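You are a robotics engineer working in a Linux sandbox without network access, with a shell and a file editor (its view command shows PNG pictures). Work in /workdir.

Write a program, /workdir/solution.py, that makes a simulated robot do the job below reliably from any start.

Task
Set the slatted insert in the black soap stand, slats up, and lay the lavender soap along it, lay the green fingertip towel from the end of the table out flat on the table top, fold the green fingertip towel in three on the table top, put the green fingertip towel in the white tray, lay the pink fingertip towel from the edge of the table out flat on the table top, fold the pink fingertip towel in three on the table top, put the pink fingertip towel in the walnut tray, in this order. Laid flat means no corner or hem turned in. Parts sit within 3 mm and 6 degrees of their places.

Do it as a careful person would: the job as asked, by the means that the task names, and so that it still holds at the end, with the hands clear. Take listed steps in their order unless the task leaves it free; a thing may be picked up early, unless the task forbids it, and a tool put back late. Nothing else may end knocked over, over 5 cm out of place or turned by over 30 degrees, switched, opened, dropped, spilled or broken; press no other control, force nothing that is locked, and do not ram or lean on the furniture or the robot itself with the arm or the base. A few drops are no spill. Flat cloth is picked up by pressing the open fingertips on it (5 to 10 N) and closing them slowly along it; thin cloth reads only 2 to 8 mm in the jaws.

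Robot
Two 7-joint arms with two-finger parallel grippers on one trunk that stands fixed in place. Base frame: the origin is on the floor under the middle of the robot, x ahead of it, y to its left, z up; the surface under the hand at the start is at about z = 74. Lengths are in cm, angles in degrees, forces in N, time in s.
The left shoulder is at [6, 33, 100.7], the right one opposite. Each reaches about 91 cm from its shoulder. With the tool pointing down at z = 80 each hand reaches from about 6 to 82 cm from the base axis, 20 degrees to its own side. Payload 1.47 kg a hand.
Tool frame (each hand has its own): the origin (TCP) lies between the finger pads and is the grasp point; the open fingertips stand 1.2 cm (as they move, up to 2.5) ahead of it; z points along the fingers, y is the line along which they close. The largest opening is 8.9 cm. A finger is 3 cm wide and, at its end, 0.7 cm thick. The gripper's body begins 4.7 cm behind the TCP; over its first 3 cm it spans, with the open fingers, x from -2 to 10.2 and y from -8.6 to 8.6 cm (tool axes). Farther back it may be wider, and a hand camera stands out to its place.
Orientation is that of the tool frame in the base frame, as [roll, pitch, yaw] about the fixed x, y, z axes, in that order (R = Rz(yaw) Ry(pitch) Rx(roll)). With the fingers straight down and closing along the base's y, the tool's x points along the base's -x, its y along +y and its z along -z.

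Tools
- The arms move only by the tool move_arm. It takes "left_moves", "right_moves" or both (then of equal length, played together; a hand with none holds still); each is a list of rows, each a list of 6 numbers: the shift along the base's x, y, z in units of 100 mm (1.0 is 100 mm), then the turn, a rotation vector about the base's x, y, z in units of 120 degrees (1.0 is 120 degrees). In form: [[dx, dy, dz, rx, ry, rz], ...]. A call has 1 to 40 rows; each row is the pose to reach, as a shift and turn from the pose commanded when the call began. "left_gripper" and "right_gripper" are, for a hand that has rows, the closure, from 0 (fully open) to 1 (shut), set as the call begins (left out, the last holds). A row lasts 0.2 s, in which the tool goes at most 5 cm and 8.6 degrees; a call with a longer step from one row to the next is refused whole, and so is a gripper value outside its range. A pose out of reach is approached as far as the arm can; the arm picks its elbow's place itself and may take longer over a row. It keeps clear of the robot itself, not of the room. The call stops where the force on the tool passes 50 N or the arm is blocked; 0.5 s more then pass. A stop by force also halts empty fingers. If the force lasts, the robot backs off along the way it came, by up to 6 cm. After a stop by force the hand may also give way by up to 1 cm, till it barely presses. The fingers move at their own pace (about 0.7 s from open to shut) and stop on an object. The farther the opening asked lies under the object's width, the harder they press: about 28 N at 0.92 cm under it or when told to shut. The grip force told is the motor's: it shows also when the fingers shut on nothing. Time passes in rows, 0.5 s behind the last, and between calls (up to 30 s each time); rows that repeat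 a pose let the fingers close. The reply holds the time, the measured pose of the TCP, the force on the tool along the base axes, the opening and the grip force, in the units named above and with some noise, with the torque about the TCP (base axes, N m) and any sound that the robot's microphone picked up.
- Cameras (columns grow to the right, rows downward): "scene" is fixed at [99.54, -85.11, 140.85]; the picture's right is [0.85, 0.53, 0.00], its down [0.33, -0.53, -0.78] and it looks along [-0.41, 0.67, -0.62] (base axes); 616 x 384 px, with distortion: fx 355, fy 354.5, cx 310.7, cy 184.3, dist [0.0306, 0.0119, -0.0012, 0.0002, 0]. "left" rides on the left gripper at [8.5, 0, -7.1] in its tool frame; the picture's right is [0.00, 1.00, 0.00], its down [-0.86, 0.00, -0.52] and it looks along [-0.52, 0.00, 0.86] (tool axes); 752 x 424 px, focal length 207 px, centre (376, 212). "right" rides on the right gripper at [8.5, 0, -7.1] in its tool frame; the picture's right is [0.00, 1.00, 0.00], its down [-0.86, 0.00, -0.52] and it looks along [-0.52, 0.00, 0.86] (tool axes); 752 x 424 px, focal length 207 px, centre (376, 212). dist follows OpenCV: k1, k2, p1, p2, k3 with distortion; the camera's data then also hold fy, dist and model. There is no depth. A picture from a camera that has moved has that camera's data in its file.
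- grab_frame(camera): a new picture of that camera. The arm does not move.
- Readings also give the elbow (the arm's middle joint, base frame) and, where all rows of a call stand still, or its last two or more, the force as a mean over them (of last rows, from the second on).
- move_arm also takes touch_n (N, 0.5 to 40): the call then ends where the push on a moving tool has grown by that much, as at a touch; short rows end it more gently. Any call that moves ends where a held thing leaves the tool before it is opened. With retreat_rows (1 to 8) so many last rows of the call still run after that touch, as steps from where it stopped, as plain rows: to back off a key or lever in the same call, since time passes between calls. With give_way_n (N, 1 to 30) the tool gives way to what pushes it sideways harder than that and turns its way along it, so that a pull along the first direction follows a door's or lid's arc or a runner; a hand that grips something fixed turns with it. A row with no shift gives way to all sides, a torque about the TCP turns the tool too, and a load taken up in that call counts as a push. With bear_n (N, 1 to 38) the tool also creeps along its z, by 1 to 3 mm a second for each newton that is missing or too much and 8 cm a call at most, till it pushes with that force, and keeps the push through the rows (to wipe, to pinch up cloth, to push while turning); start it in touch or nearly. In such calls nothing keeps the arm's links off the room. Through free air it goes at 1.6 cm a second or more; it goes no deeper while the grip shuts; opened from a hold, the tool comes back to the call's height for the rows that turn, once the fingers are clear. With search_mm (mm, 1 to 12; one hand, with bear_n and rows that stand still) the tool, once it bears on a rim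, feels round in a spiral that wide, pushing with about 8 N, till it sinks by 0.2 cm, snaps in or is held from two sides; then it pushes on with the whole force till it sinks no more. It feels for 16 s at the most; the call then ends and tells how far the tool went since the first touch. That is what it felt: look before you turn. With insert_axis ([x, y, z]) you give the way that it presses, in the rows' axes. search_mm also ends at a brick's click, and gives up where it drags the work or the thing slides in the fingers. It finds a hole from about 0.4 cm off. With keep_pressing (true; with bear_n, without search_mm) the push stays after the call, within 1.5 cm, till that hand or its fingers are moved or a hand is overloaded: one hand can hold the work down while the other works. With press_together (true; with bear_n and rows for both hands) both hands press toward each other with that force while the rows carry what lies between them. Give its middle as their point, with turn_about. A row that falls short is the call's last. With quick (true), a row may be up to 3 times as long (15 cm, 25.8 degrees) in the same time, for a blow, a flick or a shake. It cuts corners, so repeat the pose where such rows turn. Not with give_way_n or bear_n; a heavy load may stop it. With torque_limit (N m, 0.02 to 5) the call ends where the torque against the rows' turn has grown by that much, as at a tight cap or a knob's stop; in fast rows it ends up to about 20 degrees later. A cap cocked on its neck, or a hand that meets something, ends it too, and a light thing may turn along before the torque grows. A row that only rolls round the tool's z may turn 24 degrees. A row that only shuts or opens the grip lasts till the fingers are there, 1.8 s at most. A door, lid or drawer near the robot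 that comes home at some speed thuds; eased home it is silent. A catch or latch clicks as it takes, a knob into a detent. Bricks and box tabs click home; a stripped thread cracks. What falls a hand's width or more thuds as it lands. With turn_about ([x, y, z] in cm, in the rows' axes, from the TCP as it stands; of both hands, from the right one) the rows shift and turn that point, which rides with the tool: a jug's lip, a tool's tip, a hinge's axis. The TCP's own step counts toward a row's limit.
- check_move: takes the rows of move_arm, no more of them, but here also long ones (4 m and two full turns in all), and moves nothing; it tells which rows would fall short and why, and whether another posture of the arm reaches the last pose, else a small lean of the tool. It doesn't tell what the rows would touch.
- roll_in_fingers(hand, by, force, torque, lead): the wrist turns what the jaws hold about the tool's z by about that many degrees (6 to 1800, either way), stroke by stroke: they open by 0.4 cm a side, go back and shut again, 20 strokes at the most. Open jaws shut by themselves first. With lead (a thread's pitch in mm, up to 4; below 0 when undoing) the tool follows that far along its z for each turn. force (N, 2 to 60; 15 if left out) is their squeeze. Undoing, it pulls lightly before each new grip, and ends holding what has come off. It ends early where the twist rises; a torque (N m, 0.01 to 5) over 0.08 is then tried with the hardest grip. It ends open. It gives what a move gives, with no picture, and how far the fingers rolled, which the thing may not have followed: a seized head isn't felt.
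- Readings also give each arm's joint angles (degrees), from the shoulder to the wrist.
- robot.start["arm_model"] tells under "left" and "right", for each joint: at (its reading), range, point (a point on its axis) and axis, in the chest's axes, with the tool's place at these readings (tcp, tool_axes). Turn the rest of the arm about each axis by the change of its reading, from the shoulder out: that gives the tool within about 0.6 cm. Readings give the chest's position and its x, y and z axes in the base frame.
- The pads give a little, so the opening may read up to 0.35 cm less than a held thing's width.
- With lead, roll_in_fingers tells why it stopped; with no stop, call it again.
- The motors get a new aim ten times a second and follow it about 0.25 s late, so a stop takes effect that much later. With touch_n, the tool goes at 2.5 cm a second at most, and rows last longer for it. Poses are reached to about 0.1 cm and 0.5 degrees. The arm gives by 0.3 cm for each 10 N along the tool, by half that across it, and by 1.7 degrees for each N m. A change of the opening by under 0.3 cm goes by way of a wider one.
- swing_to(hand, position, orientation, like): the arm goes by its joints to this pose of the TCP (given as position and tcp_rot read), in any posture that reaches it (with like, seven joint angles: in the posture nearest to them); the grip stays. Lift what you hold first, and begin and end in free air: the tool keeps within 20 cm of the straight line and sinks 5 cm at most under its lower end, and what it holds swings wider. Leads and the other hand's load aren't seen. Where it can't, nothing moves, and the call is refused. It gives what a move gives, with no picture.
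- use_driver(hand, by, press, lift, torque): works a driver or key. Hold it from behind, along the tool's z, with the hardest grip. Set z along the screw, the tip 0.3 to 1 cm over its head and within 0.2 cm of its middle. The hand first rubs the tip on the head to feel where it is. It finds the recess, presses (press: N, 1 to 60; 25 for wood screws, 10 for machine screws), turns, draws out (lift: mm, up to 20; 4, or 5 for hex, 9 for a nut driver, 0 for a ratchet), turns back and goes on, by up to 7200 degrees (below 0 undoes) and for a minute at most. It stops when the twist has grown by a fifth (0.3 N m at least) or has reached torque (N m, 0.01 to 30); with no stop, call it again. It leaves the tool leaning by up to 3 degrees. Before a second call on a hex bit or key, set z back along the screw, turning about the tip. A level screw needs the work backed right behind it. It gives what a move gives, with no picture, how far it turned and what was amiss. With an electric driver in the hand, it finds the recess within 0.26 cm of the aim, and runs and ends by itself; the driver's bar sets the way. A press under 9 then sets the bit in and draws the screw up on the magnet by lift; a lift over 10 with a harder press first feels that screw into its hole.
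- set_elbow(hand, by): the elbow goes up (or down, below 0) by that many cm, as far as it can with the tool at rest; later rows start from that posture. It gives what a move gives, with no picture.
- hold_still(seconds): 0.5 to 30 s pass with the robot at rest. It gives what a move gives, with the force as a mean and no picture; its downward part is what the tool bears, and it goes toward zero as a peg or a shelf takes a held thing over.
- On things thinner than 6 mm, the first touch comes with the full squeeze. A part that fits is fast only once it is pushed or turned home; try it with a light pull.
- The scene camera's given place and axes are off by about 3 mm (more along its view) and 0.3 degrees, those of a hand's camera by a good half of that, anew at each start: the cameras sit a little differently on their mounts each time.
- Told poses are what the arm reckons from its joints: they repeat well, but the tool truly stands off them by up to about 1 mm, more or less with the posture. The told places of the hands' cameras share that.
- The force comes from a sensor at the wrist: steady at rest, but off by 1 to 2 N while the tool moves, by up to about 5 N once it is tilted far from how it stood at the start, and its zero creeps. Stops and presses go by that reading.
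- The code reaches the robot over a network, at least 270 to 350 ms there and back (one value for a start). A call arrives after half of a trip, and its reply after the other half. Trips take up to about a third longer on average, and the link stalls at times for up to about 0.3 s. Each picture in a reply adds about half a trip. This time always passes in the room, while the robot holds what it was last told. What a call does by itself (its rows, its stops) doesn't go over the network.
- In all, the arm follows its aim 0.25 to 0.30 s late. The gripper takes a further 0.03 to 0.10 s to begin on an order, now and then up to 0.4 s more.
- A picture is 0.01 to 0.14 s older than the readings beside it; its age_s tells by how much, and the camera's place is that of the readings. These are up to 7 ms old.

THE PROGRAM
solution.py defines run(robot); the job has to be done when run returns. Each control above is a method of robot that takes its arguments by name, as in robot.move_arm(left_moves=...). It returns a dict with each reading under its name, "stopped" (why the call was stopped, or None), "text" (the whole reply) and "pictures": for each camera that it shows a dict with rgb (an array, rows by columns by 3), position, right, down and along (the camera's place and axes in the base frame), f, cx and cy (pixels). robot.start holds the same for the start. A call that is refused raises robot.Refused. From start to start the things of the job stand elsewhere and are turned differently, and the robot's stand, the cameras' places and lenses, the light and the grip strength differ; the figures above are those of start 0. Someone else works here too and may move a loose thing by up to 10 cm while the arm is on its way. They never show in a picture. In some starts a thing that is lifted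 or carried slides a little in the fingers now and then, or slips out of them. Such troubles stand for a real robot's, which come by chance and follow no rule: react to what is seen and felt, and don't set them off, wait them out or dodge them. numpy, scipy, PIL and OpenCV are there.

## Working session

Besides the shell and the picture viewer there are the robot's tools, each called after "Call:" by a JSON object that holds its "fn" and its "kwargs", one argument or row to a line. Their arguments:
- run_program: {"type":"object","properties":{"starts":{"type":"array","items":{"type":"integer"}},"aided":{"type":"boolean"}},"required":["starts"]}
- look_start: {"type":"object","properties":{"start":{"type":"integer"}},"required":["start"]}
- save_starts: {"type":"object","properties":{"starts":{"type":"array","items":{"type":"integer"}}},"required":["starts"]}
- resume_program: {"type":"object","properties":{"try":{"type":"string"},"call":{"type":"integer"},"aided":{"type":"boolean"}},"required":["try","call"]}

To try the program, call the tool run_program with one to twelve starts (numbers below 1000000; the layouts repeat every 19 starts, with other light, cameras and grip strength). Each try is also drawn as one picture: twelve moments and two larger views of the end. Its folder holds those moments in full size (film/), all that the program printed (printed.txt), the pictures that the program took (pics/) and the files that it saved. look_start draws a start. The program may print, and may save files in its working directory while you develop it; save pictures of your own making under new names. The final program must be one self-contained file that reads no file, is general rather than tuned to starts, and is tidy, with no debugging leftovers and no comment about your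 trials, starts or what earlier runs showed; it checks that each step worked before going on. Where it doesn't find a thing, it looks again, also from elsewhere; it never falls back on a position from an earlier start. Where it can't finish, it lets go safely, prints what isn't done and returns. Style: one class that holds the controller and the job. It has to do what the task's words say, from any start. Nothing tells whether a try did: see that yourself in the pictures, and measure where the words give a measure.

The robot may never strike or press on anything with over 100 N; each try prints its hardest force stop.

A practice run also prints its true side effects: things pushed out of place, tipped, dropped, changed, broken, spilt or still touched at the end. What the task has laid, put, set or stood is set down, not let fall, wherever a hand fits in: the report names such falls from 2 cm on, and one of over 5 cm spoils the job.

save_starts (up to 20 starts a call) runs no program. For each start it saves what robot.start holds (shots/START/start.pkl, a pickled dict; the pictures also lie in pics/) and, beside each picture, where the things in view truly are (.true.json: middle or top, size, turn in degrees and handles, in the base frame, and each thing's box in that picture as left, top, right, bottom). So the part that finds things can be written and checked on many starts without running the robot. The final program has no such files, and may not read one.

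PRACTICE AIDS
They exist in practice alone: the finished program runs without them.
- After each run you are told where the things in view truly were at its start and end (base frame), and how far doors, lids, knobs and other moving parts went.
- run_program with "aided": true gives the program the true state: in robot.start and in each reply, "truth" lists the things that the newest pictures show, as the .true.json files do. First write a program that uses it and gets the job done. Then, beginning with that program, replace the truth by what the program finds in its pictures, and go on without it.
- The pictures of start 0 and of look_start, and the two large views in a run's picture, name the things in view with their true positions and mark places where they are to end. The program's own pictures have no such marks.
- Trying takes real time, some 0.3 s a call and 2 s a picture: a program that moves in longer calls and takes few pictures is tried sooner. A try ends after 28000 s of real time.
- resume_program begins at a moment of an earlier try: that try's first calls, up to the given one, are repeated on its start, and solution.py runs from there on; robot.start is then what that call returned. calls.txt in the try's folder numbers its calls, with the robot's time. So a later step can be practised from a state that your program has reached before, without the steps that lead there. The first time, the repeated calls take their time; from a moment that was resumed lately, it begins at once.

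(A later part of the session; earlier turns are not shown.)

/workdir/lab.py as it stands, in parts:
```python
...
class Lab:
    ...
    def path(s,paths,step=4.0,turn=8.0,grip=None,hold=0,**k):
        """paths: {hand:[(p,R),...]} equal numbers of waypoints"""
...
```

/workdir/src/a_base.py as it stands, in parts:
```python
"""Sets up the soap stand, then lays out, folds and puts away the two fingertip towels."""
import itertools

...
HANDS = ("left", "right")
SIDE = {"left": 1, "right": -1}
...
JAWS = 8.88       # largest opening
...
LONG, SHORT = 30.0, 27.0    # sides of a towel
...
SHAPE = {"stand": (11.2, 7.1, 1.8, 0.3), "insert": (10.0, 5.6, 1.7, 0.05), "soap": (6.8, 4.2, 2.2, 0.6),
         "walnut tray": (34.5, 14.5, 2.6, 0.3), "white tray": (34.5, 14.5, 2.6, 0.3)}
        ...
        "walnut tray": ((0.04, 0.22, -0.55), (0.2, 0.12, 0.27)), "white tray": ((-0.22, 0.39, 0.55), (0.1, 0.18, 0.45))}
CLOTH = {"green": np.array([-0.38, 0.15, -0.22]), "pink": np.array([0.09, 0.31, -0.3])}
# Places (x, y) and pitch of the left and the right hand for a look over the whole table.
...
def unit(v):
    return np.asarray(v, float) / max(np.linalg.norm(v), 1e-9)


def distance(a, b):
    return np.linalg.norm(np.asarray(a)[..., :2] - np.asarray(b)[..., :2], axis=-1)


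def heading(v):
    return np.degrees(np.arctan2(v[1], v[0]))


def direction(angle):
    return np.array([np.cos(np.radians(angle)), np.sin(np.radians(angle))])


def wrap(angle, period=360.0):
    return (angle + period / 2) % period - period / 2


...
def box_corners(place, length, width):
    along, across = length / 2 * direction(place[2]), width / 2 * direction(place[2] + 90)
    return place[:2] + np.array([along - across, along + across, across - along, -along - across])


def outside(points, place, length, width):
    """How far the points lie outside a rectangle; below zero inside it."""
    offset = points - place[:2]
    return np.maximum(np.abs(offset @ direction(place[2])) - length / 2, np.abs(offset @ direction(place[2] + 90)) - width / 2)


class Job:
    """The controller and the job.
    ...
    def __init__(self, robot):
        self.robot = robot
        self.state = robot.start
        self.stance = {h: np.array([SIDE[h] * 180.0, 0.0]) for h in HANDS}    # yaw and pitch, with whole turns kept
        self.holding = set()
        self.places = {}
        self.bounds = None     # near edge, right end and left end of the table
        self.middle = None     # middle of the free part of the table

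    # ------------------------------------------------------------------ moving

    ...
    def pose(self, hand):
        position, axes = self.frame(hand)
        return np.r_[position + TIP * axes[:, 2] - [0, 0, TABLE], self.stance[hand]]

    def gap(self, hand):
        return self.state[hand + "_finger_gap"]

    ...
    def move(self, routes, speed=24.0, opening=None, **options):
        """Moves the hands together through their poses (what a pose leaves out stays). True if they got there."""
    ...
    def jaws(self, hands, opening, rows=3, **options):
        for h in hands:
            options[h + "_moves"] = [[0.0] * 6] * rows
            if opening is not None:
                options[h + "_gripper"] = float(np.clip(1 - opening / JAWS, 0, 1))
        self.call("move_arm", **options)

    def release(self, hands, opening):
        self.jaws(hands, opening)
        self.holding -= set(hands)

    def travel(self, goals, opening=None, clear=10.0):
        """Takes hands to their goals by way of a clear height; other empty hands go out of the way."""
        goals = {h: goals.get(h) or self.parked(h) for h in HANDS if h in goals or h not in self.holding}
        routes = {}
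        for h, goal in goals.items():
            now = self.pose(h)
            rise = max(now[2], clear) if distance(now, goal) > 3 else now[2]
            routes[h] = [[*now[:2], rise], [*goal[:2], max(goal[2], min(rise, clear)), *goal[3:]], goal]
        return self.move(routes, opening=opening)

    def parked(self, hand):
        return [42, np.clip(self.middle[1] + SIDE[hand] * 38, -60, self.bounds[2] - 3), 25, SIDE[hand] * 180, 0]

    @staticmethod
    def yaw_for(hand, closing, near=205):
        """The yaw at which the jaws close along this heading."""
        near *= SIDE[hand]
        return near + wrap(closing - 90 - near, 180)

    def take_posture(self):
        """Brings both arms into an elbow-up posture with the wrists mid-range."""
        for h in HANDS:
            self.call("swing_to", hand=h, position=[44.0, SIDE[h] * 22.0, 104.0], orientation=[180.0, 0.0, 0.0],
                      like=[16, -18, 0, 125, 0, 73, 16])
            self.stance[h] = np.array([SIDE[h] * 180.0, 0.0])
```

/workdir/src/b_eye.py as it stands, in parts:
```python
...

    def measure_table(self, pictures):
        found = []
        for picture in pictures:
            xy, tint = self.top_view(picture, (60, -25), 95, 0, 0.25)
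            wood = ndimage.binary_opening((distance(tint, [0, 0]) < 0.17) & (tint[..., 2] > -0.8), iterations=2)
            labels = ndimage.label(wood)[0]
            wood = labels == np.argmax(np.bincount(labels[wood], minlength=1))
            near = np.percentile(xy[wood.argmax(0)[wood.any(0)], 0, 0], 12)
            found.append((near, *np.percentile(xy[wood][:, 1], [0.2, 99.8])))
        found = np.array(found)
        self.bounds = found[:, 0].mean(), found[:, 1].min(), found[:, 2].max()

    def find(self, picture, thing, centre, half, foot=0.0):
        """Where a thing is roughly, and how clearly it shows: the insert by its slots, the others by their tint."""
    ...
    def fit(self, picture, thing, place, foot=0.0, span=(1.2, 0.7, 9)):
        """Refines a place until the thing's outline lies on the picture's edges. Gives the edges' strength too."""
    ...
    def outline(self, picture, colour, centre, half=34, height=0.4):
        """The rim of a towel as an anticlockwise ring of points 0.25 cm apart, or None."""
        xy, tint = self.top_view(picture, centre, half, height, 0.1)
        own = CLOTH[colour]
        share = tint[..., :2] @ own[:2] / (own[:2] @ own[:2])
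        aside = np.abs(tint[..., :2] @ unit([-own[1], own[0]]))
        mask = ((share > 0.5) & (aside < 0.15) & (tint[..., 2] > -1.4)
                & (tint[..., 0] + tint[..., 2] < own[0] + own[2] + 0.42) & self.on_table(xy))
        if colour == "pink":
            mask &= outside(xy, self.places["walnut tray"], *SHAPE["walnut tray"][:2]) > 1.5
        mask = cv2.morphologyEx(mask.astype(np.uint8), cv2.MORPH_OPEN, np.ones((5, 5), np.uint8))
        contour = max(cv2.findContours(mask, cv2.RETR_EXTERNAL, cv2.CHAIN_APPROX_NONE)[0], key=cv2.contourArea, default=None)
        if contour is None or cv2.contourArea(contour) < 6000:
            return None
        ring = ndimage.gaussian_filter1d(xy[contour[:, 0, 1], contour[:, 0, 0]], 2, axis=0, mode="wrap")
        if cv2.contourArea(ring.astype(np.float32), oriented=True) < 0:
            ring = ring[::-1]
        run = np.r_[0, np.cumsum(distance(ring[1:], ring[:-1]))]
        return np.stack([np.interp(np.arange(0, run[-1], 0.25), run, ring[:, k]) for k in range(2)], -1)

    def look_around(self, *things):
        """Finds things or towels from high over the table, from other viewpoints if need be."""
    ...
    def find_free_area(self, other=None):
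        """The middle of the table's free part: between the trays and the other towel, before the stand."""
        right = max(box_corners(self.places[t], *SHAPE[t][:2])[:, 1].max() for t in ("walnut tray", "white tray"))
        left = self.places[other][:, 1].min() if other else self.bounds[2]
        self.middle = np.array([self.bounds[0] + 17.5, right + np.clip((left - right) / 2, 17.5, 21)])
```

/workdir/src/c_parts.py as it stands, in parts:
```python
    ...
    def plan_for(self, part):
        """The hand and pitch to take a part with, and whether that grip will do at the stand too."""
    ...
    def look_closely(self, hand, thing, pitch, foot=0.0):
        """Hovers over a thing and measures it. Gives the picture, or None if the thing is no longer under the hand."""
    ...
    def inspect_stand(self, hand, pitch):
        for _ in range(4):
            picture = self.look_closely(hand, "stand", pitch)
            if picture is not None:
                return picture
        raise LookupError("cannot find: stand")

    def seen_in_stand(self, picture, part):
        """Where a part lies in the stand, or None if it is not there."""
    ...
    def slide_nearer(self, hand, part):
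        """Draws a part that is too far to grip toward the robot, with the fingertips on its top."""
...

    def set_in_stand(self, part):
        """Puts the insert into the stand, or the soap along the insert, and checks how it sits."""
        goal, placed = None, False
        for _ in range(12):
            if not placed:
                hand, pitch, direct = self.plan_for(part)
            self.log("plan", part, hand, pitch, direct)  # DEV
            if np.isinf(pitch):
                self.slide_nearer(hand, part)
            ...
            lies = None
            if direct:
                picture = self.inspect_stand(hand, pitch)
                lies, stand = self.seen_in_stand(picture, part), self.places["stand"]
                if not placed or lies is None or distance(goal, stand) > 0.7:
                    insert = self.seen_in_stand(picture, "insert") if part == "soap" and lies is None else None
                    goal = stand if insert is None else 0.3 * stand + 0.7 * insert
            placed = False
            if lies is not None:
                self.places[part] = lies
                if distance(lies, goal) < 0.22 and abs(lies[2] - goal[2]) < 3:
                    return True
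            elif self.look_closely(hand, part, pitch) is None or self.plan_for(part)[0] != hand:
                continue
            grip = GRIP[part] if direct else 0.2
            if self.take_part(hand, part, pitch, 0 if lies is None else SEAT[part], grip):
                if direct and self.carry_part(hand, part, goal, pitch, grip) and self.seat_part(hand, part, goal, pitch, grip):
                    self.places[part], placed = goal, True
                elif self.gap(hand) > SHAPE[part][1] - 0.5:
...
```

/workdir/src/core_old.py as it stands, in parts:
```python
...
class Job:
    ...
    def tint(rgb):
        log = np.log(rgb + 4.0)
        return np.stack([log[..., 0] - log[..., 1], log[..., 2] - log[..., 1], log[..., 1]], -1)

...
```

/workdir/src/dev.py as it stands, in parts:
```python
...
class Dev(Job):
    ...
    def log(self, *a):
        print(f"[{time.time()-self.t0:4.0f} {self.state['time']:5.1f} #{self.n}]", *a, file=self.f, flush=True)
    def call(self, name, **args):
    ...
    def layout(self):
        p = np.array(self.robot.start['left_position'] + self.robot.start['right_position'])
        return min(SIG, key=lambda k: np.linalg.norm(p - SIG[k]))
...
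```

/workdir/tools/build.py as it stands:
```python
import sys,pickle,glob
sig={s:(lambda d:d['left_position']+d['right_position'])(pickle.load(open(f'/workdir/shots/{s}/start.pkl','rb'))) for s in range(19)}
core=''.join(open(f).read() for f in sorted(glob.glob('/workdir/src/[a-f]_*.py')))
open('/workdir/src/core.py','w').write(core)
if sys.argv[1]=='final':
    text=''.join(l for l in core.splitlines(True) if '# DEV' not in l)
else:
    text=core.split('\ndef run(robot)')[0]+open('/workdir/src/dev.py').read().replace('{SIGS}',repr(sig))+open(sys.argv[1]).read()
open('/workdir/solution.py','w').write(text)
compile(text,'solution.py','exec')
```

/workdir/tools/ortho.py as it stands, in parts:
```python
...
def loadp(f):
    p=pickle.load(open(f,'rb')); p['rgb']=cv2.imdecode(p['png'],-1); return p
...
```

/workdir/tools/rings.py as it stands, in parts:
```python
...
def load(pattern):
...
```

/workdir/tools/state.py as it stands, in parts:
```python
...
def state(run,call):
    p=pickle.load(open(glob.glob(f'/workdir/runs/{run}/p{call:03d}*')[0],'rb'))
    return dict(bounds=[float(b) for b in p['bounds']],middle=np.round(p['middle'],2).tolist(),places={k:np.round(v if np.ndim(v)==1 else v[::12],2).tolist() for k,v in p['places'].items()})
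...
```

```bash
cd /workdir; cp -r src src_011; python3 - <<'EOF'
import re
a=open('src/a_base.py').read()
a=a.replace('''"pink": np.array([0.09, 0.31, -0.3])}''','''"pink": np.array([0.04, 0.33, 0.05])}
TRAY = {"green": "white tray", "pink": "walnut tray"}''')
a=a.replace('''        self.middle = None     # middle of the free part of the table
''','''        self.middle = None     # middle of the free part of the table
        self.shading = None    # x, y and brightness of points on the towel seen last
''')
old=a[a.index('    def travel(self'):a.index('    def parked(')]
new='''    def travel(self, goals, opening=None, clear=10.0):
        """Takes hands to their goals by way of a clear height; other empty hands go out of the way."""
        goals = {h: goals.get(h) or self.parked(h) for h in HANDS if h in goals or h not in self.holding}
        for attempt in range(2):
            wound_up = any(abs(self.state[h + "_joint angles"][2]) > 60 for h in HANDS)
            if (attempt or wound_up) and not self.holding:
                self.take_posture()
            routes = {}
            for h, goal in goals.items():
                now = self.pose(h)
                rise = max(now[2], clear) if distance(now, goal) > 3 else now[2]
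                routes[h] = [[*now[:2], rise], [*goal[:2], max(goal[2], min(rise, clear)), *goal[3:]], goal]
            if self.move(routes, opening=opening):
                return True
            if self.holding:
                break
        return False

'''
a=a.replace(old,new)
old=a[a.index('    def take_posture('):]
new='''    def take_posture(self):
        """Brings both arms into an elbow-up posture with the wrists mid-range."""
        for h in sorted(HANDS, key=lambda h: SIDE[h] * self.pose(h)[1]):
            rise = 18 - self.pose(h)[2]
            if rise > 1:
                self.call("move_arm", **{h + "_moves": [[0, 0, rise * k / 50, 0, 0, 0] for k in range(1, 6)]})
            with contextlib.suppress(self.robot.Refused):
                self.call("swing_to", hand=h, position=[44.0, SIDE[h] * 22.0, 104.0], orientation=[180.0, 0.0, 0.0],
                          like=[16, -18, 0, 125, 0, 73, 16])
                self.stance[h] = np.array([SIDE[h] * 180.0, 0.0])
'''
a=a.replace(old,new).replace('import itertools','import contextlib\nimport itertools')
open('src/a_base.py','w').write(a)

b=open('src/b_eye.py').read()
b=b.replace('''        mask = ((share > 0.5) & (aside < 0.15) & (tint[..., 2] > -1.4)''','''        mask = ((share > 0.5) & (share < 1.6) & (aside < 0.15) & (tint[..., 2] > -1.4)''')
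b=b.replace('''            mask &= outside(xy, self.places["walnut tray"], *SHAPE["walnut tray"][:2]) > 1.5
''','''            mask &= (self.off(xy, "walnut tray") > 1.5) | (tint[..., 1] + 0.25 * tint[..., 2] > 0.22)
''')
b=b.replace('''        ring = ndimage.gaussian_filter1d(''','''        inner = cv2.erode(mask, np.ones((13, 13), np.uint8)) > 0
        self.shading = np.c_[xy[inner], cv2.blur(tint[..., 2], (7, 7))[inner]]
        ring = ndimage.gaussian_filter1d(''')
b=b.replace('''    def measure_table(''','''    def off(self, xy, thing):
        return outside(xy, self.places[thing], *SHAPE[thing][:2])

    def measure_table(''')
open('src/b_eye.py','w').write(b)

c=open('src/c_parts.py').read()
old=c[c.index('    def set_in_stand('):c.index('            if lies is not None:\n                self.places[part] = lies')]
new='''    def set_in_stand(self, part, slack=0.18):
        """Puts the insert into the stand, or the soap along the insert, and checks how it sits."""
        offset, placed = np.zeros(3), False
        for _ in range(12):
            if not placed:
                hand, pitch, direct = self.plan_for(part)
            self.log("plan", part, hand, pitch, direct)  # DEV
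            if np.isinf(pitch):
                self.slide_nearer(hand, part)
                self.look_closely(hand, part, 25)
                continue
            lies, placed = None, False
            if direct:
                picture = self.inspect_stand(hand, pitch)
                lies = self.seen_in_stand(picture, part)
                if part == "soap" and lies is None:
                    insert = self.seen_in_stand(picture, "insert")
                    if insert is None:
                        return False
                    offset = (insert - self.places["stand"]) / 2
            goal = self.places["stand"] + offset
'''
c=c.replace(old,new).replace("if distance(lies, goal) < 0.22 and abs(lies[2] - goal[2]) < 3:","if distance(lies, goal) < slack + 0.04 * (part == \"insert\") and abs(lies[2] - goal[2]) < 3 + 3 * slack:")
c+='''
    def set_up_stand(self):
        return any(self.set_in_stand("insert") and self.set_in_stand("soap") for _ in range(3))
'''
open('src/c_parts.py','w').write(c)
EOF
cat > src/d_cloth.py <<'EOF'

    # ------------------------------------------------------------------ the rim of a towel

    @staticmethod
    def area(ring):
        """The area within a rim, as a share of a flat towel's."""
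        return cv2.contourArea(ring.astype(np.float32)) / (LONG * SHORT)

    @staticmethod
    def box(ring):
        """The smallest rectangle round a rim: its place (heading within 45 degrees of x), depth and width."""
        centre, size, angle = cv2.minAreaRect(ring.astype(np.float32))
        return np.r_[centre, wrap(angle, 90)], *(size[::-1] if abs(wrap(angle, 180)) > 45 else size)

    @staticmethod
    def angles(ring, near, far):
        """The inner angle at each point of a rim, between its stretches from near to far points away."""
        ahead, behind = (np.roll(ring, way * far, 0) - np.roll(ring, way * near, 0) for way in (-1, 1))
        return (heading(behind.T) - heading(ahead.T)) % 360

    @staticmethod
    def arc(ring, first, last):
        return np.roll(ring, -first, 0)[:(last - first) % len(ring) + 1]

    @staticmethod
    def bulge(arc):
        return np.abs((arc - arc[0]) @ direction(heading(arc[-1] - arc[0]) + 90)).max()

    @staticmethod
    def inward(ring, point):
        return unit(ring[distance(ring, point) < 6].mean(0) - point + 0.05 * (ring.mean(0) - point))

    def corners(self, ring):
        """The tips of a rim, as {index: fault}. A true corner of one layer is sharp, square and evenly lit."""
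        sharp, angle = self.angles(ring, 0, 10), self.angles(ring, 2, 16)
        faults = {}
        for k in np.flatnonzero((sharp == ndimage.minimum_filter1d(sharp, 21, mode="wrap")) & (sharp < 170)):
            light = self.shading[distance(self.shading, ring[k]) < 3.5, 2]
            uneven = np.nanstd(light) if len(light) > 20 else 0.1
            faults[k] = max(sharp[k] - 100, 0) / 12 + abs(angle[k] - 91) / 40 + np.log(max(uneven, 0.015) / 0.015)
        return faults

    def whole_hems(self, ring):
        """Stretches of a rim that may be a whole hem between two true corners, as (fault, start, end)."""
        corners, hems = self.corners(ring), []
        for a, b in itertools.permutations(corners, 2):
            misfit = np.abs(distance(ring[a], ring[b]) + 1 - [SHORT, LONG]).min()
            hems.append((misfit / 2 + self.bulge(self.arc(ring, a, b)) / 1.5 + (corners[a] + corners[b]) / 2, ring[a], ring[b]))
        return hems

    def is_flat(self, ring):
        """True if the rim has four straight sides of full length: no corner or hem is turned in."""
        corners = [np.argmin(distance(ring, corner)) for corner in box_corners(*self.box(ring))]
        sides = [self.arc(ring, a, b) for a, b in zip(corners, np.roll(corners, -1))]
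        lengths, bulge = np.array([distance(s[0], s[-1]) for s in sides]), max(self.bulge(s) for s in sides)
        self.log("flat?", np.round(lengths, 1), round(bulge, 1), round(self.area(ring), 2))  # DEV
        whole = any(np.all(lengths > np.array(full) - 2) for full in ([LONG, SHORT] * 2, [SHORT, LONG] * 2))
        return whole and bulge < 0.85 and self.area(ring) > 0.935

    # ------------------------------------------------------------------ handling cloth

    def survey(self, colour, centre=None, height=0.4):
        """A towel's rim as seen from above the middle of the free area, or from above another spot."""
        x, y = self.middle if centre is None else centre[:2]
        hand = "left" if y > self.middle[1] + 10 and not self.holding else "right"
        self.colour = colour  # DEV
        self.travel({hand: [x - 1.5, y, 28, SIDE[hand] * 180, 13]}, JAWS)
        ring = self.outline(self.picture(hand), colour, (x, y), height=height)
        if ring is None:
            self.let_go()
            self.look_around(colour)
            ring = self.places[colour]
        self.places[colour] = ring
        return ring

    def room(self, colour, xy):
        """How far a point is from the table's edges, the trays' rims, the stand and the other towel."""
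        others = [distance(self.places[c], xy).min() for c in CLOTH if c != colour]
        return min(xy[0] - self.bounds[0], self.bounds[2] - xy[1], self.off(xy, "stand") - 2, *others,
                   *(abs(self.off(xy, tray)) for tray in TRAY.values()))

    def pinch(self, grasps, opening=4.5, above=2.0):
        """Presses the open fingertips on cloth and closes them along it. A grasp is (x, y, yaw)."""
        if not self.travel({h: [x, y, above, yaw, 0] for h, (x, y, yaw) in grasps.items()}, opening):
            return False
        self.move({h: [[x, y, -0.3]] for h, (x, y, _) in grasps.items()}, speed=2.5, touch_n=4)
        if len(grasps) > 1:
            self.jaws(grasps, None, rows=4, bear_n=6)
        self.jaws(grasps, 0, bear_n=6)
        self.holding |= set(grasps)
        if all(self.gap(h) > 0.2 for h in grasps):
            return True
        self.release(grasps, opening)
        return False

    def pinch_either_way(self, hand, spot, closing, above=2.0):
        """Pinches along a heading or, where the cloth will not buckle that way, across it."""
        return any(self.pinch({hand: (*spot, self.yaw_for(hand, closing + twist))}, above=above) for twist in (0, 90))

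    def has_cloth(self):
        return all(self.gap(h) > 0.1 for h in self.holding)

    def carry(self, routes, speed=16):
        return self.has_cloth() and self.move(routes, speed) and self.has_cloth()

    def let_go(self):
        """Lays what the hands hold on the free area and opens them."""
        routes = {}
        for h in self.holding:
            x, y, height = self.pose(h)[:3]
            if height > 9:
                y = np.clip(y, self.middle[1] - 14 + 6 * SIDE[h], self.middle[1] + 14 + 6 * SIDE[h])
                routes[h] = [[self.middle[0] - 6, y, height], [self.middle[0] + 8, y, 3.5]]
            else:
                routes[h] = [[x, y, min(height, 3.5)]] * 2
        if routes:
            self.move(routes, speed=14)
            self.release(list(routes), 5)

    # ------------------------------------------------------------------ laying a towel flat

    def fetch(self, colour, ring):
        """Brings a towel that the left hand cannot take back to the free area, with the right hand."""
        centre = ring.mean(0)
        spots = [centre + share * (point - centre) for point in ring[::8] for share in (0, 0.35, 0.7)]
        spot = max(spots, key=lambda xy: min(self.room(colour, xy), distance(ring, xy).min() + 1))
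        if self.pinch_either_way("right", spot, 0, above=6):
            self.carry({"right": [[*spot, 30], [self.middle[0] - 6, self.middle[1] - 4, 30]]})

    def trail(self, spot, closing):
        """Lifts the towel with the left hand and draws it out over the free area, so that a corner trails last."""
        x, y = self.middle
        course = [[x - 12 + 26 * share, y - 19 + 37 * share, z] for share, z in ((0, 38), (0.75, 20), (1, 8))]
        return (self.pinch_either_way("left", spot, closing, above=5)
                and self.carry({"left": [[*spot, 36], [*course[0], 145]]}, 24) and self.carry({"left": course[1:]}, 18))

    def draw_taut(self, x, y, height, yaw, widest):
        """Lifts the towel between both hands and pulls it just taut. Gives half the distance between the hands."""
        half = min(distance(self.pose("left"), self.pose("right")) - 0.6, widest - 4) / 2
        if self.carry({h: [[*self.pose(h)[:2], 9], [x, y + SIDE[h] * half, height, SIDE[h] * yaw]] for h in HANDS}, 18):
            self.move({h: [[x, y + SIDE[h] * widest / 2, height]] for h in HANDS}, speed=2.5, touch_n=2)
        self.log("drawn", distance(self.pose("left"), self.pose("right")))  # DEV
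        return distance(self.pose("left"), self.pose("right")) / 2 - 0.15

    def lay_doubled(self, colour, ring, tip):
        """Takes one hem beside the trailing corner as well and lays the towel doubled, with the other hem in the open."""
        held, choices = self.pose("left")[:2], []
        for way in (1, -1):
            arc = ring[(tip + way * np.arange(self.far)) % len(ring)]
            spot = arc[-1] + self.deep * direction(heading(arc[-1] - arc[-16]) + way * 90)
            aside = abs((spot - held) @ direction(heading(ring[tip] - held) + 90))
            choices.append((aside - self.bulge(arc[4:]) - 5 * max(3 - self.room(colour, spot), 0), spot))
        spot = max(choices, key=lambda choice: choice[0])[1]
        if distance(spot, held) > 18 and self.pinch_either_way("right", spot, heading(held - spot)):
            x, y = self.middle + [0, 3]
            half = self.draw_taut(x - 11, y, 27, 180, 38)
            self.carry({h: [[x + 11.5, y + SIDE[h] * half, 2.5]] for h in HANDS})

    def open_out(self, colour, ring):
        """One try at opening a crumpled towel out so far that a whole hem shows."""
        choices = []
        for k, fault in self.corners(ring).items():
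            inward = self.inward(ring, ring[k])
            spot = ring[k] + 3 * inward
            awkward = max(3.5 - self.room(colour, spot), 0) + max(self.middle[1] - 20 - spot[1], 0) + max(spot[0] - 72, 0)
            choices.append((fault + 3 * awkward, spot, heading(inward)))
        fault, spot, closing = min(choices, key=lambda choice: choice[0], default=(np.inf, None, None))
        if fault > 15:
            self.fetch(colour, ring)
        elif self.trail(spot, closing):
            ring = self.survey(colour)
            if self.holding:
                tip = int(np.argmax(distance(ring, self.pose("left"))))
                length, angle = distance(ring[tip], self.pose("left")), self.angles(ring, 2, 16)[tip]
                self.log("trailed", round(length, 1), round(angle))  # DEV
                if length > 24 and angle < 115:
                    self.tag = "doubled%d" % self.far  # DEV
                    self.lay_doubled(colour, ring, tip)

    @staticmethod
    def hem_grasps(start, end):
        """The way a hem faces (1 away from the robot, -1 toward it) and the grasps at its corners."""
        along = unit(end - start)
        outward = np.array([along[1], -along[0]])
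        way = 1 if outward[0] > 0 else -1
        spots = [end - 2 * along - 1.2 * outward, start + 2 * along - 1.2 * outward][::way]
        return way, {h: (*spot, SIDE[h] * 270 + heading(way * outward)) for h, spot in zip(HANDS, spots)}

    def lay_by_hem(self, start, end):
        """Takes a hem by its corners, lets the towel hang and lays it on the free area with that hem leading."""
        way, grasps = self.hem_grasps(start, end)
        depth = LONG if distance(start, end) < 27.6 else SHORT
        (x, y), hang = self.middle - [way * depth / 2, 0], depth - 3.75
        if self.pinch(grasps, 3.5):
            half = self.draw_taut(x - way * 1.6, y, hang + 5, 270, LONG - 3)
            course = (-1.6, hang + 2.75), (-0.6, hang - 0.75), (6.4, hang - 2.75), (hang - 3.85, 6), (hang + 1.7, 3.5), (hang + 0.3, 1.2)
            if self.carry({h: [[x + way * u, y + SIDE[h] * half, z] for u, z in course] for h in HANDS}):
                self.release(HANDS, 4.5)
        return way

    def lay_flat(self, colour):
        """Lays a towel out flat on the free area. Gives its rim, or None."""
        ring, way, lays = self.survey(colour, self.places[colour].mean(0)), 0, 0
        for _ in range(30):
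            if self.is_flat(ring) and distance(ring.mean(0), self.middle) < 5:
                return ring
            hems = [(fault + way * unit(b - a)[1], a, b) for fault, a, b in self.whole_hems(ring)
                    if fault < 3.2 and abs(unit(b - a)[1]) > 0.64
                    and all(self.room(colour, np.array(g[:2])) > 1.4 and SIDE[h] * (g[1] - self.middle[1]) > -8
                            for h, g in self.hem_grasps(a, b)[1].items())]
            if hems and self.area(ring) > 0.42 and lays < (6 if self.area(ring) > 0.75 else 2):
                self.tag = "hem"; self.log("hems", [round(h[0], 1) for h in hems])  # DEV
                way, lays = self.lay_by_hem(*min(hems, key=lambda hem: hem[0])[1:]), lays + 1
            else:
                self.tag = "trail"; self.vary()  # DEV
                self.open_out(colour, ring)
                way = lays = 0
            self.let_go()
            ring = self.survey(colour)
        return None
EOF
cat > src/e_fold.py <<'EOF'

    # ------------------------------------------------------------------ folding and putting away

    def is_strip(self, ring, length):
        """True if a rim is that of a towel folded in three."""
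        _, *sides = self.box(ring)
        third = LONG * SHORT / length / 3
        self.log("strip?", np.round(sides, 1), round(self.area(ring), 2))  # DEV
        return (abs(max(sides) - length) < 2.2 and min(sides) < third + 3
                and 0.29 < self.area(ring) < 0.41 and self.area(ring) * LONG * SHORT > 0.8 * sides[0] * sides[1])

    def fold_in_three(self, ring):
        """Takes up the far fold line at both ends and lays it on the near hem. Gives the length of the strip."""
        place, depth, width = self.box(ring)
        third, length = (LONG / 3, SHORT) if depth > width else (SHORT / 3, LONG)
        ahead, aside, radius = direction(place[2]), direction(place[2] + 90), third - 1.75
        spots = {h: place[:2] + (third / 2 + self.shift) * ahead + SIDE[h] * (width / 2 - 2) * aside for h in HANDS}
        course = [(radius * (np.cos(t) - 1), 0.6 + (radius - 0.6) * np.sin(t)) for t in np.radians(range(30, 180, 30))]
        course.append((0.5 - 2 * radius - self.more, 1.6))
        if (self.pinch({h: (*spots[h], SIDE[h] * 270 + place[2]) for h in HANDS}, 3.5)
                and self.carry({h: [[*(spots[h] + u * ahead), z] for u, z in course] for h in HANDS}, 10)):
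            self.release(HANDS, 4.5)
        self.let_go()
        return length

    def look_at_tray(self, tray):
        x, y = self.places[tray][:2]
        self.travel({"right": [x - 1.5, y, 28, -180, 13]}, JAWS)
        return self.picture("right")

    def locate_tray(self, tray):
        """Measures where an empty tray stands now."""
        for _ in range(3):
            picture, expected = self.look_at_tray(tray), self.places[tray]
            clear, rough = self.find(picture, tray, expected, 34)
            self.log("tray", tray, round(clear, 2), rough)  # DEV
            if clear < 0.5:
                self.look_around(tray)
                continue
            self.places[tray] = self.fit(picture, tray, rough, span=(0.6, 0.4, 4))[1]
            if distance(rough, expected) < 4:
                return
        raise LookupError("cannot find: " + tray)

    def lay_in_tray(self, ring, length, tray):
        """Takes the strip by its right end, lets it hang and lays it along the tray toward the robot."""
        place, _, width = self.box(ring)
        along = direction(place[2] + 90)
        spot = ring[np.abs((ring - place[:2]) @ along + width / 2) < 3].mean(0)
        spot += along * (2.5 - width / 2 - (spot - place[:2]) @ along)
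        goal, hang = self.places[tray], length - 4.3
        course = (1, hang + 6.6), (0, hang + 2.1), (6.4, hang - 2.1), (hang - 4, 6.6), (hang + 0.8, 4.6), (hang - 0.6, 2.4)
        route = [[*(goal[:2] + (length / 2 - u) * direction(goal[2])), z, goal[2] - 270] for u, z in course]
        if (self.pinch({"right": (*spot, place[2] - 180)}, 4, 3)
                and self.carry({"right": [[*(spot + 6 * along), 15], [*(spot + [5, 8]), hang + 7], route[0]]})
                and self.carry({"right": route[1:]}, 11)):
            self.release(["right"], 4.5)
        self.let_go()

    def lies_in_tray(self, colour, length):
        """True if the tray is still where it was and the towel lies folded within it."""
        tray = TRAY[colour]
        picture, place = self.look_at_tray(tray), self.places[tray]
        ring = self.outline(picture, colour, place, height=2.0)
        moved = distance(self.fit(picture, tray, place)[1], place)
        if ring is None:
            return False
        self.places[colour] = ring
        self.log("in tray?", round(moved, 2), round(self.off(ring, tray).max(), 2))  # DEV
        return self.is_strip(ring, length) and moved < 0.9 and self.off(ring, tray).max() < 0.3

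    def put_away(self, colour):
        """Lays a towel flat, folds it and puts it in its tray; begins again where a step went wrong."""
        self.find_free_area("pink" if colour == "green" else None)
        for _ in range(6):
            ring = self.lay_flat(colour)
            if ring is None:
                break
            self.tag = "fold"; self.vary_fold()  # DEV
            length = self.fold_in_three(ring)
            self.locate_tray(TRAY[colour])
            ring = self.survey(colour, height=1.6)
            if self.is_strip(ring, length):
                self.tag = "tray"  # DEV
                self.lay_in_tray(ring, length, TRAY[colour])
                if self.lies_in_tray(colour, length):
                    return True
        return False

    def do_job(self):
        steps = [("set the insert in the stand and lay the soap on it", self.set_up_stand),
                 ("lay out, fold and put away the green towel", lambda: self.put_away("green")),
                 ("lay out, fold and put away the pink towel", lambda: self.put_away("pink")),
                 ("leave the soap in its place", lambda: self.set_in_stand("soap", slack=0.45))]
        try:
            self.take_posture()
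            self.look_around(*SHAPE, *CLOTH)
            self.find_free_area("pink")
            while steps and steps[0][1]():
                self.log("DONE", steps[0][0])  # DEV
                steps.pop(0)
        except (LookupError, self.robot.Refused) as error:
            print("Stopped:", error)
        self.let_go()
        self.take_posture()
        for name, _ in steps:
            print("Not done:", name)


def run(robot):
    Job(robot).do_job()
EOF
sed -i 's/p\[.tag.\] = getattr(self, .tag., ..)/p["tag"] = getattr(self, "tag", ""); p["colour"] = getattr(self, "colour", "green")/' src/dev.py
cat > exp/e11.py <<'EOF'

class X(Dev):
    def vary(self):
        self.k = getattr(self, 'k', self.layout()) + 1
        self.far, self.deep = ((36, 2.0), (44, 1.2))[self.k % 2]
    def vary_fold(self):
        self.j = getattr(self, 'j', int(abs(self.robot.start['left_position'][0]) * 100)) + 1
        self.shift, self.more = ((0, 0), (0.7, 1.4), (1.2, 2.4))[self.j % 3]; self.tag += str(self.shift); self.log('foldvar', self.shift)
def run(robot):
    J = X(robot); J.do_job(); print(round(J.state['time']))
EOF
python3 tools/build.py exp/e11.py; grep -n colour src/dev.py | cut -c1-80
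cat > tools/t_hem2.py <<'EOF'
import sys; sys.path.insert(0,'/workdir/tools')
from rings import *; from core import *
R=load(sys.argv[1]); rows=[]; tips=[]
for r in R:
    if r['open']>0.88: continue
    p=loadp(r['f']); J.bounds=p['bounds']; J.places=p['places']; ring=J.outline(p,r['colour'],(p['position'][0]-5,p['position'][1])); C=r['corners'][:,:2]
    if ring is None: print('none',r['f']); continue
    for f,a,b in J.whole_hems(ring):
        da,db=distance(C,a),distance(C,b); true=da.min()<1.8 and db.min()<1.8 and (da.argmin()-db.argmin())%2==1
        rows.append((true,f,J.area(ring)))
    cs={k:f for k,f in J.corners(ring).items() if not(r['held'] and distance(ring[k],r['left'])<9)}
    if cs: k=min(cs,key=cs.get); tips.append((cs[k],distance(C,ring[k]).min()<2))
A=np.array(rows,float); T=A[:,0]>0
for lo,hi in ((0,1),(1,1.5),(1.5,2),(2,2.5),(2.5,3),(3,3.5),(3.5,4),(4,5)):
    m=(A[:,1]>=lo)&(A[:,1]<hi); s=''
    for o0,o1 in ((0,.42),(.42,.6),(.6,1)):
        k=m&(A[:,2]>=o0)&(A[:,2]<o1); s+=f'  open {o0}-{o1}: {int((k&T).sum())}/{int(k.sum())}'
    print(lo,hi,s)
B=np.array(tips); print('tips',B[:,1].mean(),[(lo,int(B[(B[:,0]>=lo)&(B[:,0]<lo+1),1].sum()),int(((B[:,0]>=lo)&(B[:,0]<lo+1)).sum())) for lo in range(5)])
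EOF
python3 tools/t_hem2.py '01[01]_*'
```

```text
29:            p['gap'] = self.state.get(args['camera'] + '_finger_gap'); p['mid
0 1   open 0-0.42: 0/0  open 0.42-0.6: 0/0  open 0.6-1: 0/0
1 1.5   open 0-0.42: 0/0  open 0.42-0.6: 0/0  open 0.6-1: 0/0
1.5 2   open 0-0.42: 0/0  open 0.42-0.6: 0/0  open 0.6-1: 0/0
2 2.5   open 0-0.42: 0/0  open 0.42-0.6: 0/0  open 0.6-1: 0/0
2.5 3   open 0-0.42: 0/0  open 0.42-0.6: 0/0  open 0.6-1: 0/0
3 3.5   open 0-0.42: 0/0  open 0.42-0.6: 0/0  open 0.6-1: 0/0
3.5 4   open 0-0.42: 0/0  open 0.42-0.6: 0/0  open 0.6-1: 0/0
4 5   open 0-0.42: 0/0  open 0.42-0.6: 0/0  open 0.6-1: 0/0
tips 0.707395498392283 [(0, 0, 0), (1, 0, 0), (2, 0, 0), (3, 0, 0), (4, 0, 0)]
numpy/lib/_nanfunctions_impl.py:2015: RuntimeWarning: Degrees of freedom <= 0 for slice.
  var = nanvar(a, axis=axis, dtype=dtype, out=out, ddof=ddof,
```

```bash
cd /workdir; sed -i 's/cv2.blur(tint\[..., 2\], (7, 7))/cv2.blur(np.nan_to_num(tint[..., 2]), (7, 7))/' src/b_eye.py; sed -i 's/np.nanstd(light)/light.std()/' src/d_cloth.py; python3 tools/build.py exp/e11.py; python3 tools/t_hem2.py '01[01]_*'; python3 - <<'EOF'
import sys; sys.path.insert(0,'/workdir/tools')
from rings import *; from core import *
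J.log=print
for f,h,L in (('runs/012_start57/p024_right.pkl',2.0,30),('runs/012_start57/p010_right.pkl',1.6,30),('runs/011_start64/p231_right.pkl',1.6,30),('runs/011_start66/p184_right.pkl',1.6,27)):
    p=loadp(f); J.bounds=p['bounds']; J.places=p['places']; ring=J.outline(p,'green',p['position']-[5,0,0],height=h); print(J.is_strip(ring,L),J.off(ring,'white tray').max())
EOF
```

```text
0 1   open 0-0.42: 0/0  open 0.42-0.6: 2/2  open 0.6-1: 6/6
1 1.5   open 0-0.42: 0/1  open 0.42-0.6: 4/4  open 0.6-1: 12/12
1.5 2   open 0-0.42: 1/7  open 0.42-0.6: 8/11  open 0.6-1: 8/13
2 2.5   open 0-0.42: 1/3  open 0.42-0.6: 9/13  open 0.6-1: 4/7
2.5 3   open 0-0.42: 2/3  open 0.42-0.6: 8/15  open 0.6-1: 4/12
3 3.5   open 0-0.42: 0/8  open 0.42-0.6: 9/25  open 0.6-1: 4/12
3.5 4   open 0-0.42: 2/16  open 0.42-0.6: 9/24  open 0.6-1: 4/14
4 5   open 0-0.42: 0/49  open 0.42-0.6: 16/74  open 0.6-1: 8/35
tips 0.7942122186495176 [(0, 151, 169), (1, 75, 104), (2, 17, 26), (3, 4, 11), (4, 0, 1)]
strip? [30.5 12.5] 0.4
False -0.38100561663207966
strip? [10.7 30.4] 0.37
True 55.61990910061227
strip? [10.3 30.6] 0.36
True 55.798047269758236
strip? [11.4 26.6] 0.35
True 54.18908013757827
```

```bash
cd /workdir; sed -i 's/min(sides) < third + 3$/min(sides) < third + 4.2/; s/0.29 < self.area(ring) < 0.41/0.28 < self.area(ring) < 0.44/' src/e_fold.py; python3 tools/build.py exp/e11.py; python3 -m pyflakes solution.py 2>/dev/null | head
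```

```text
(no output)
```

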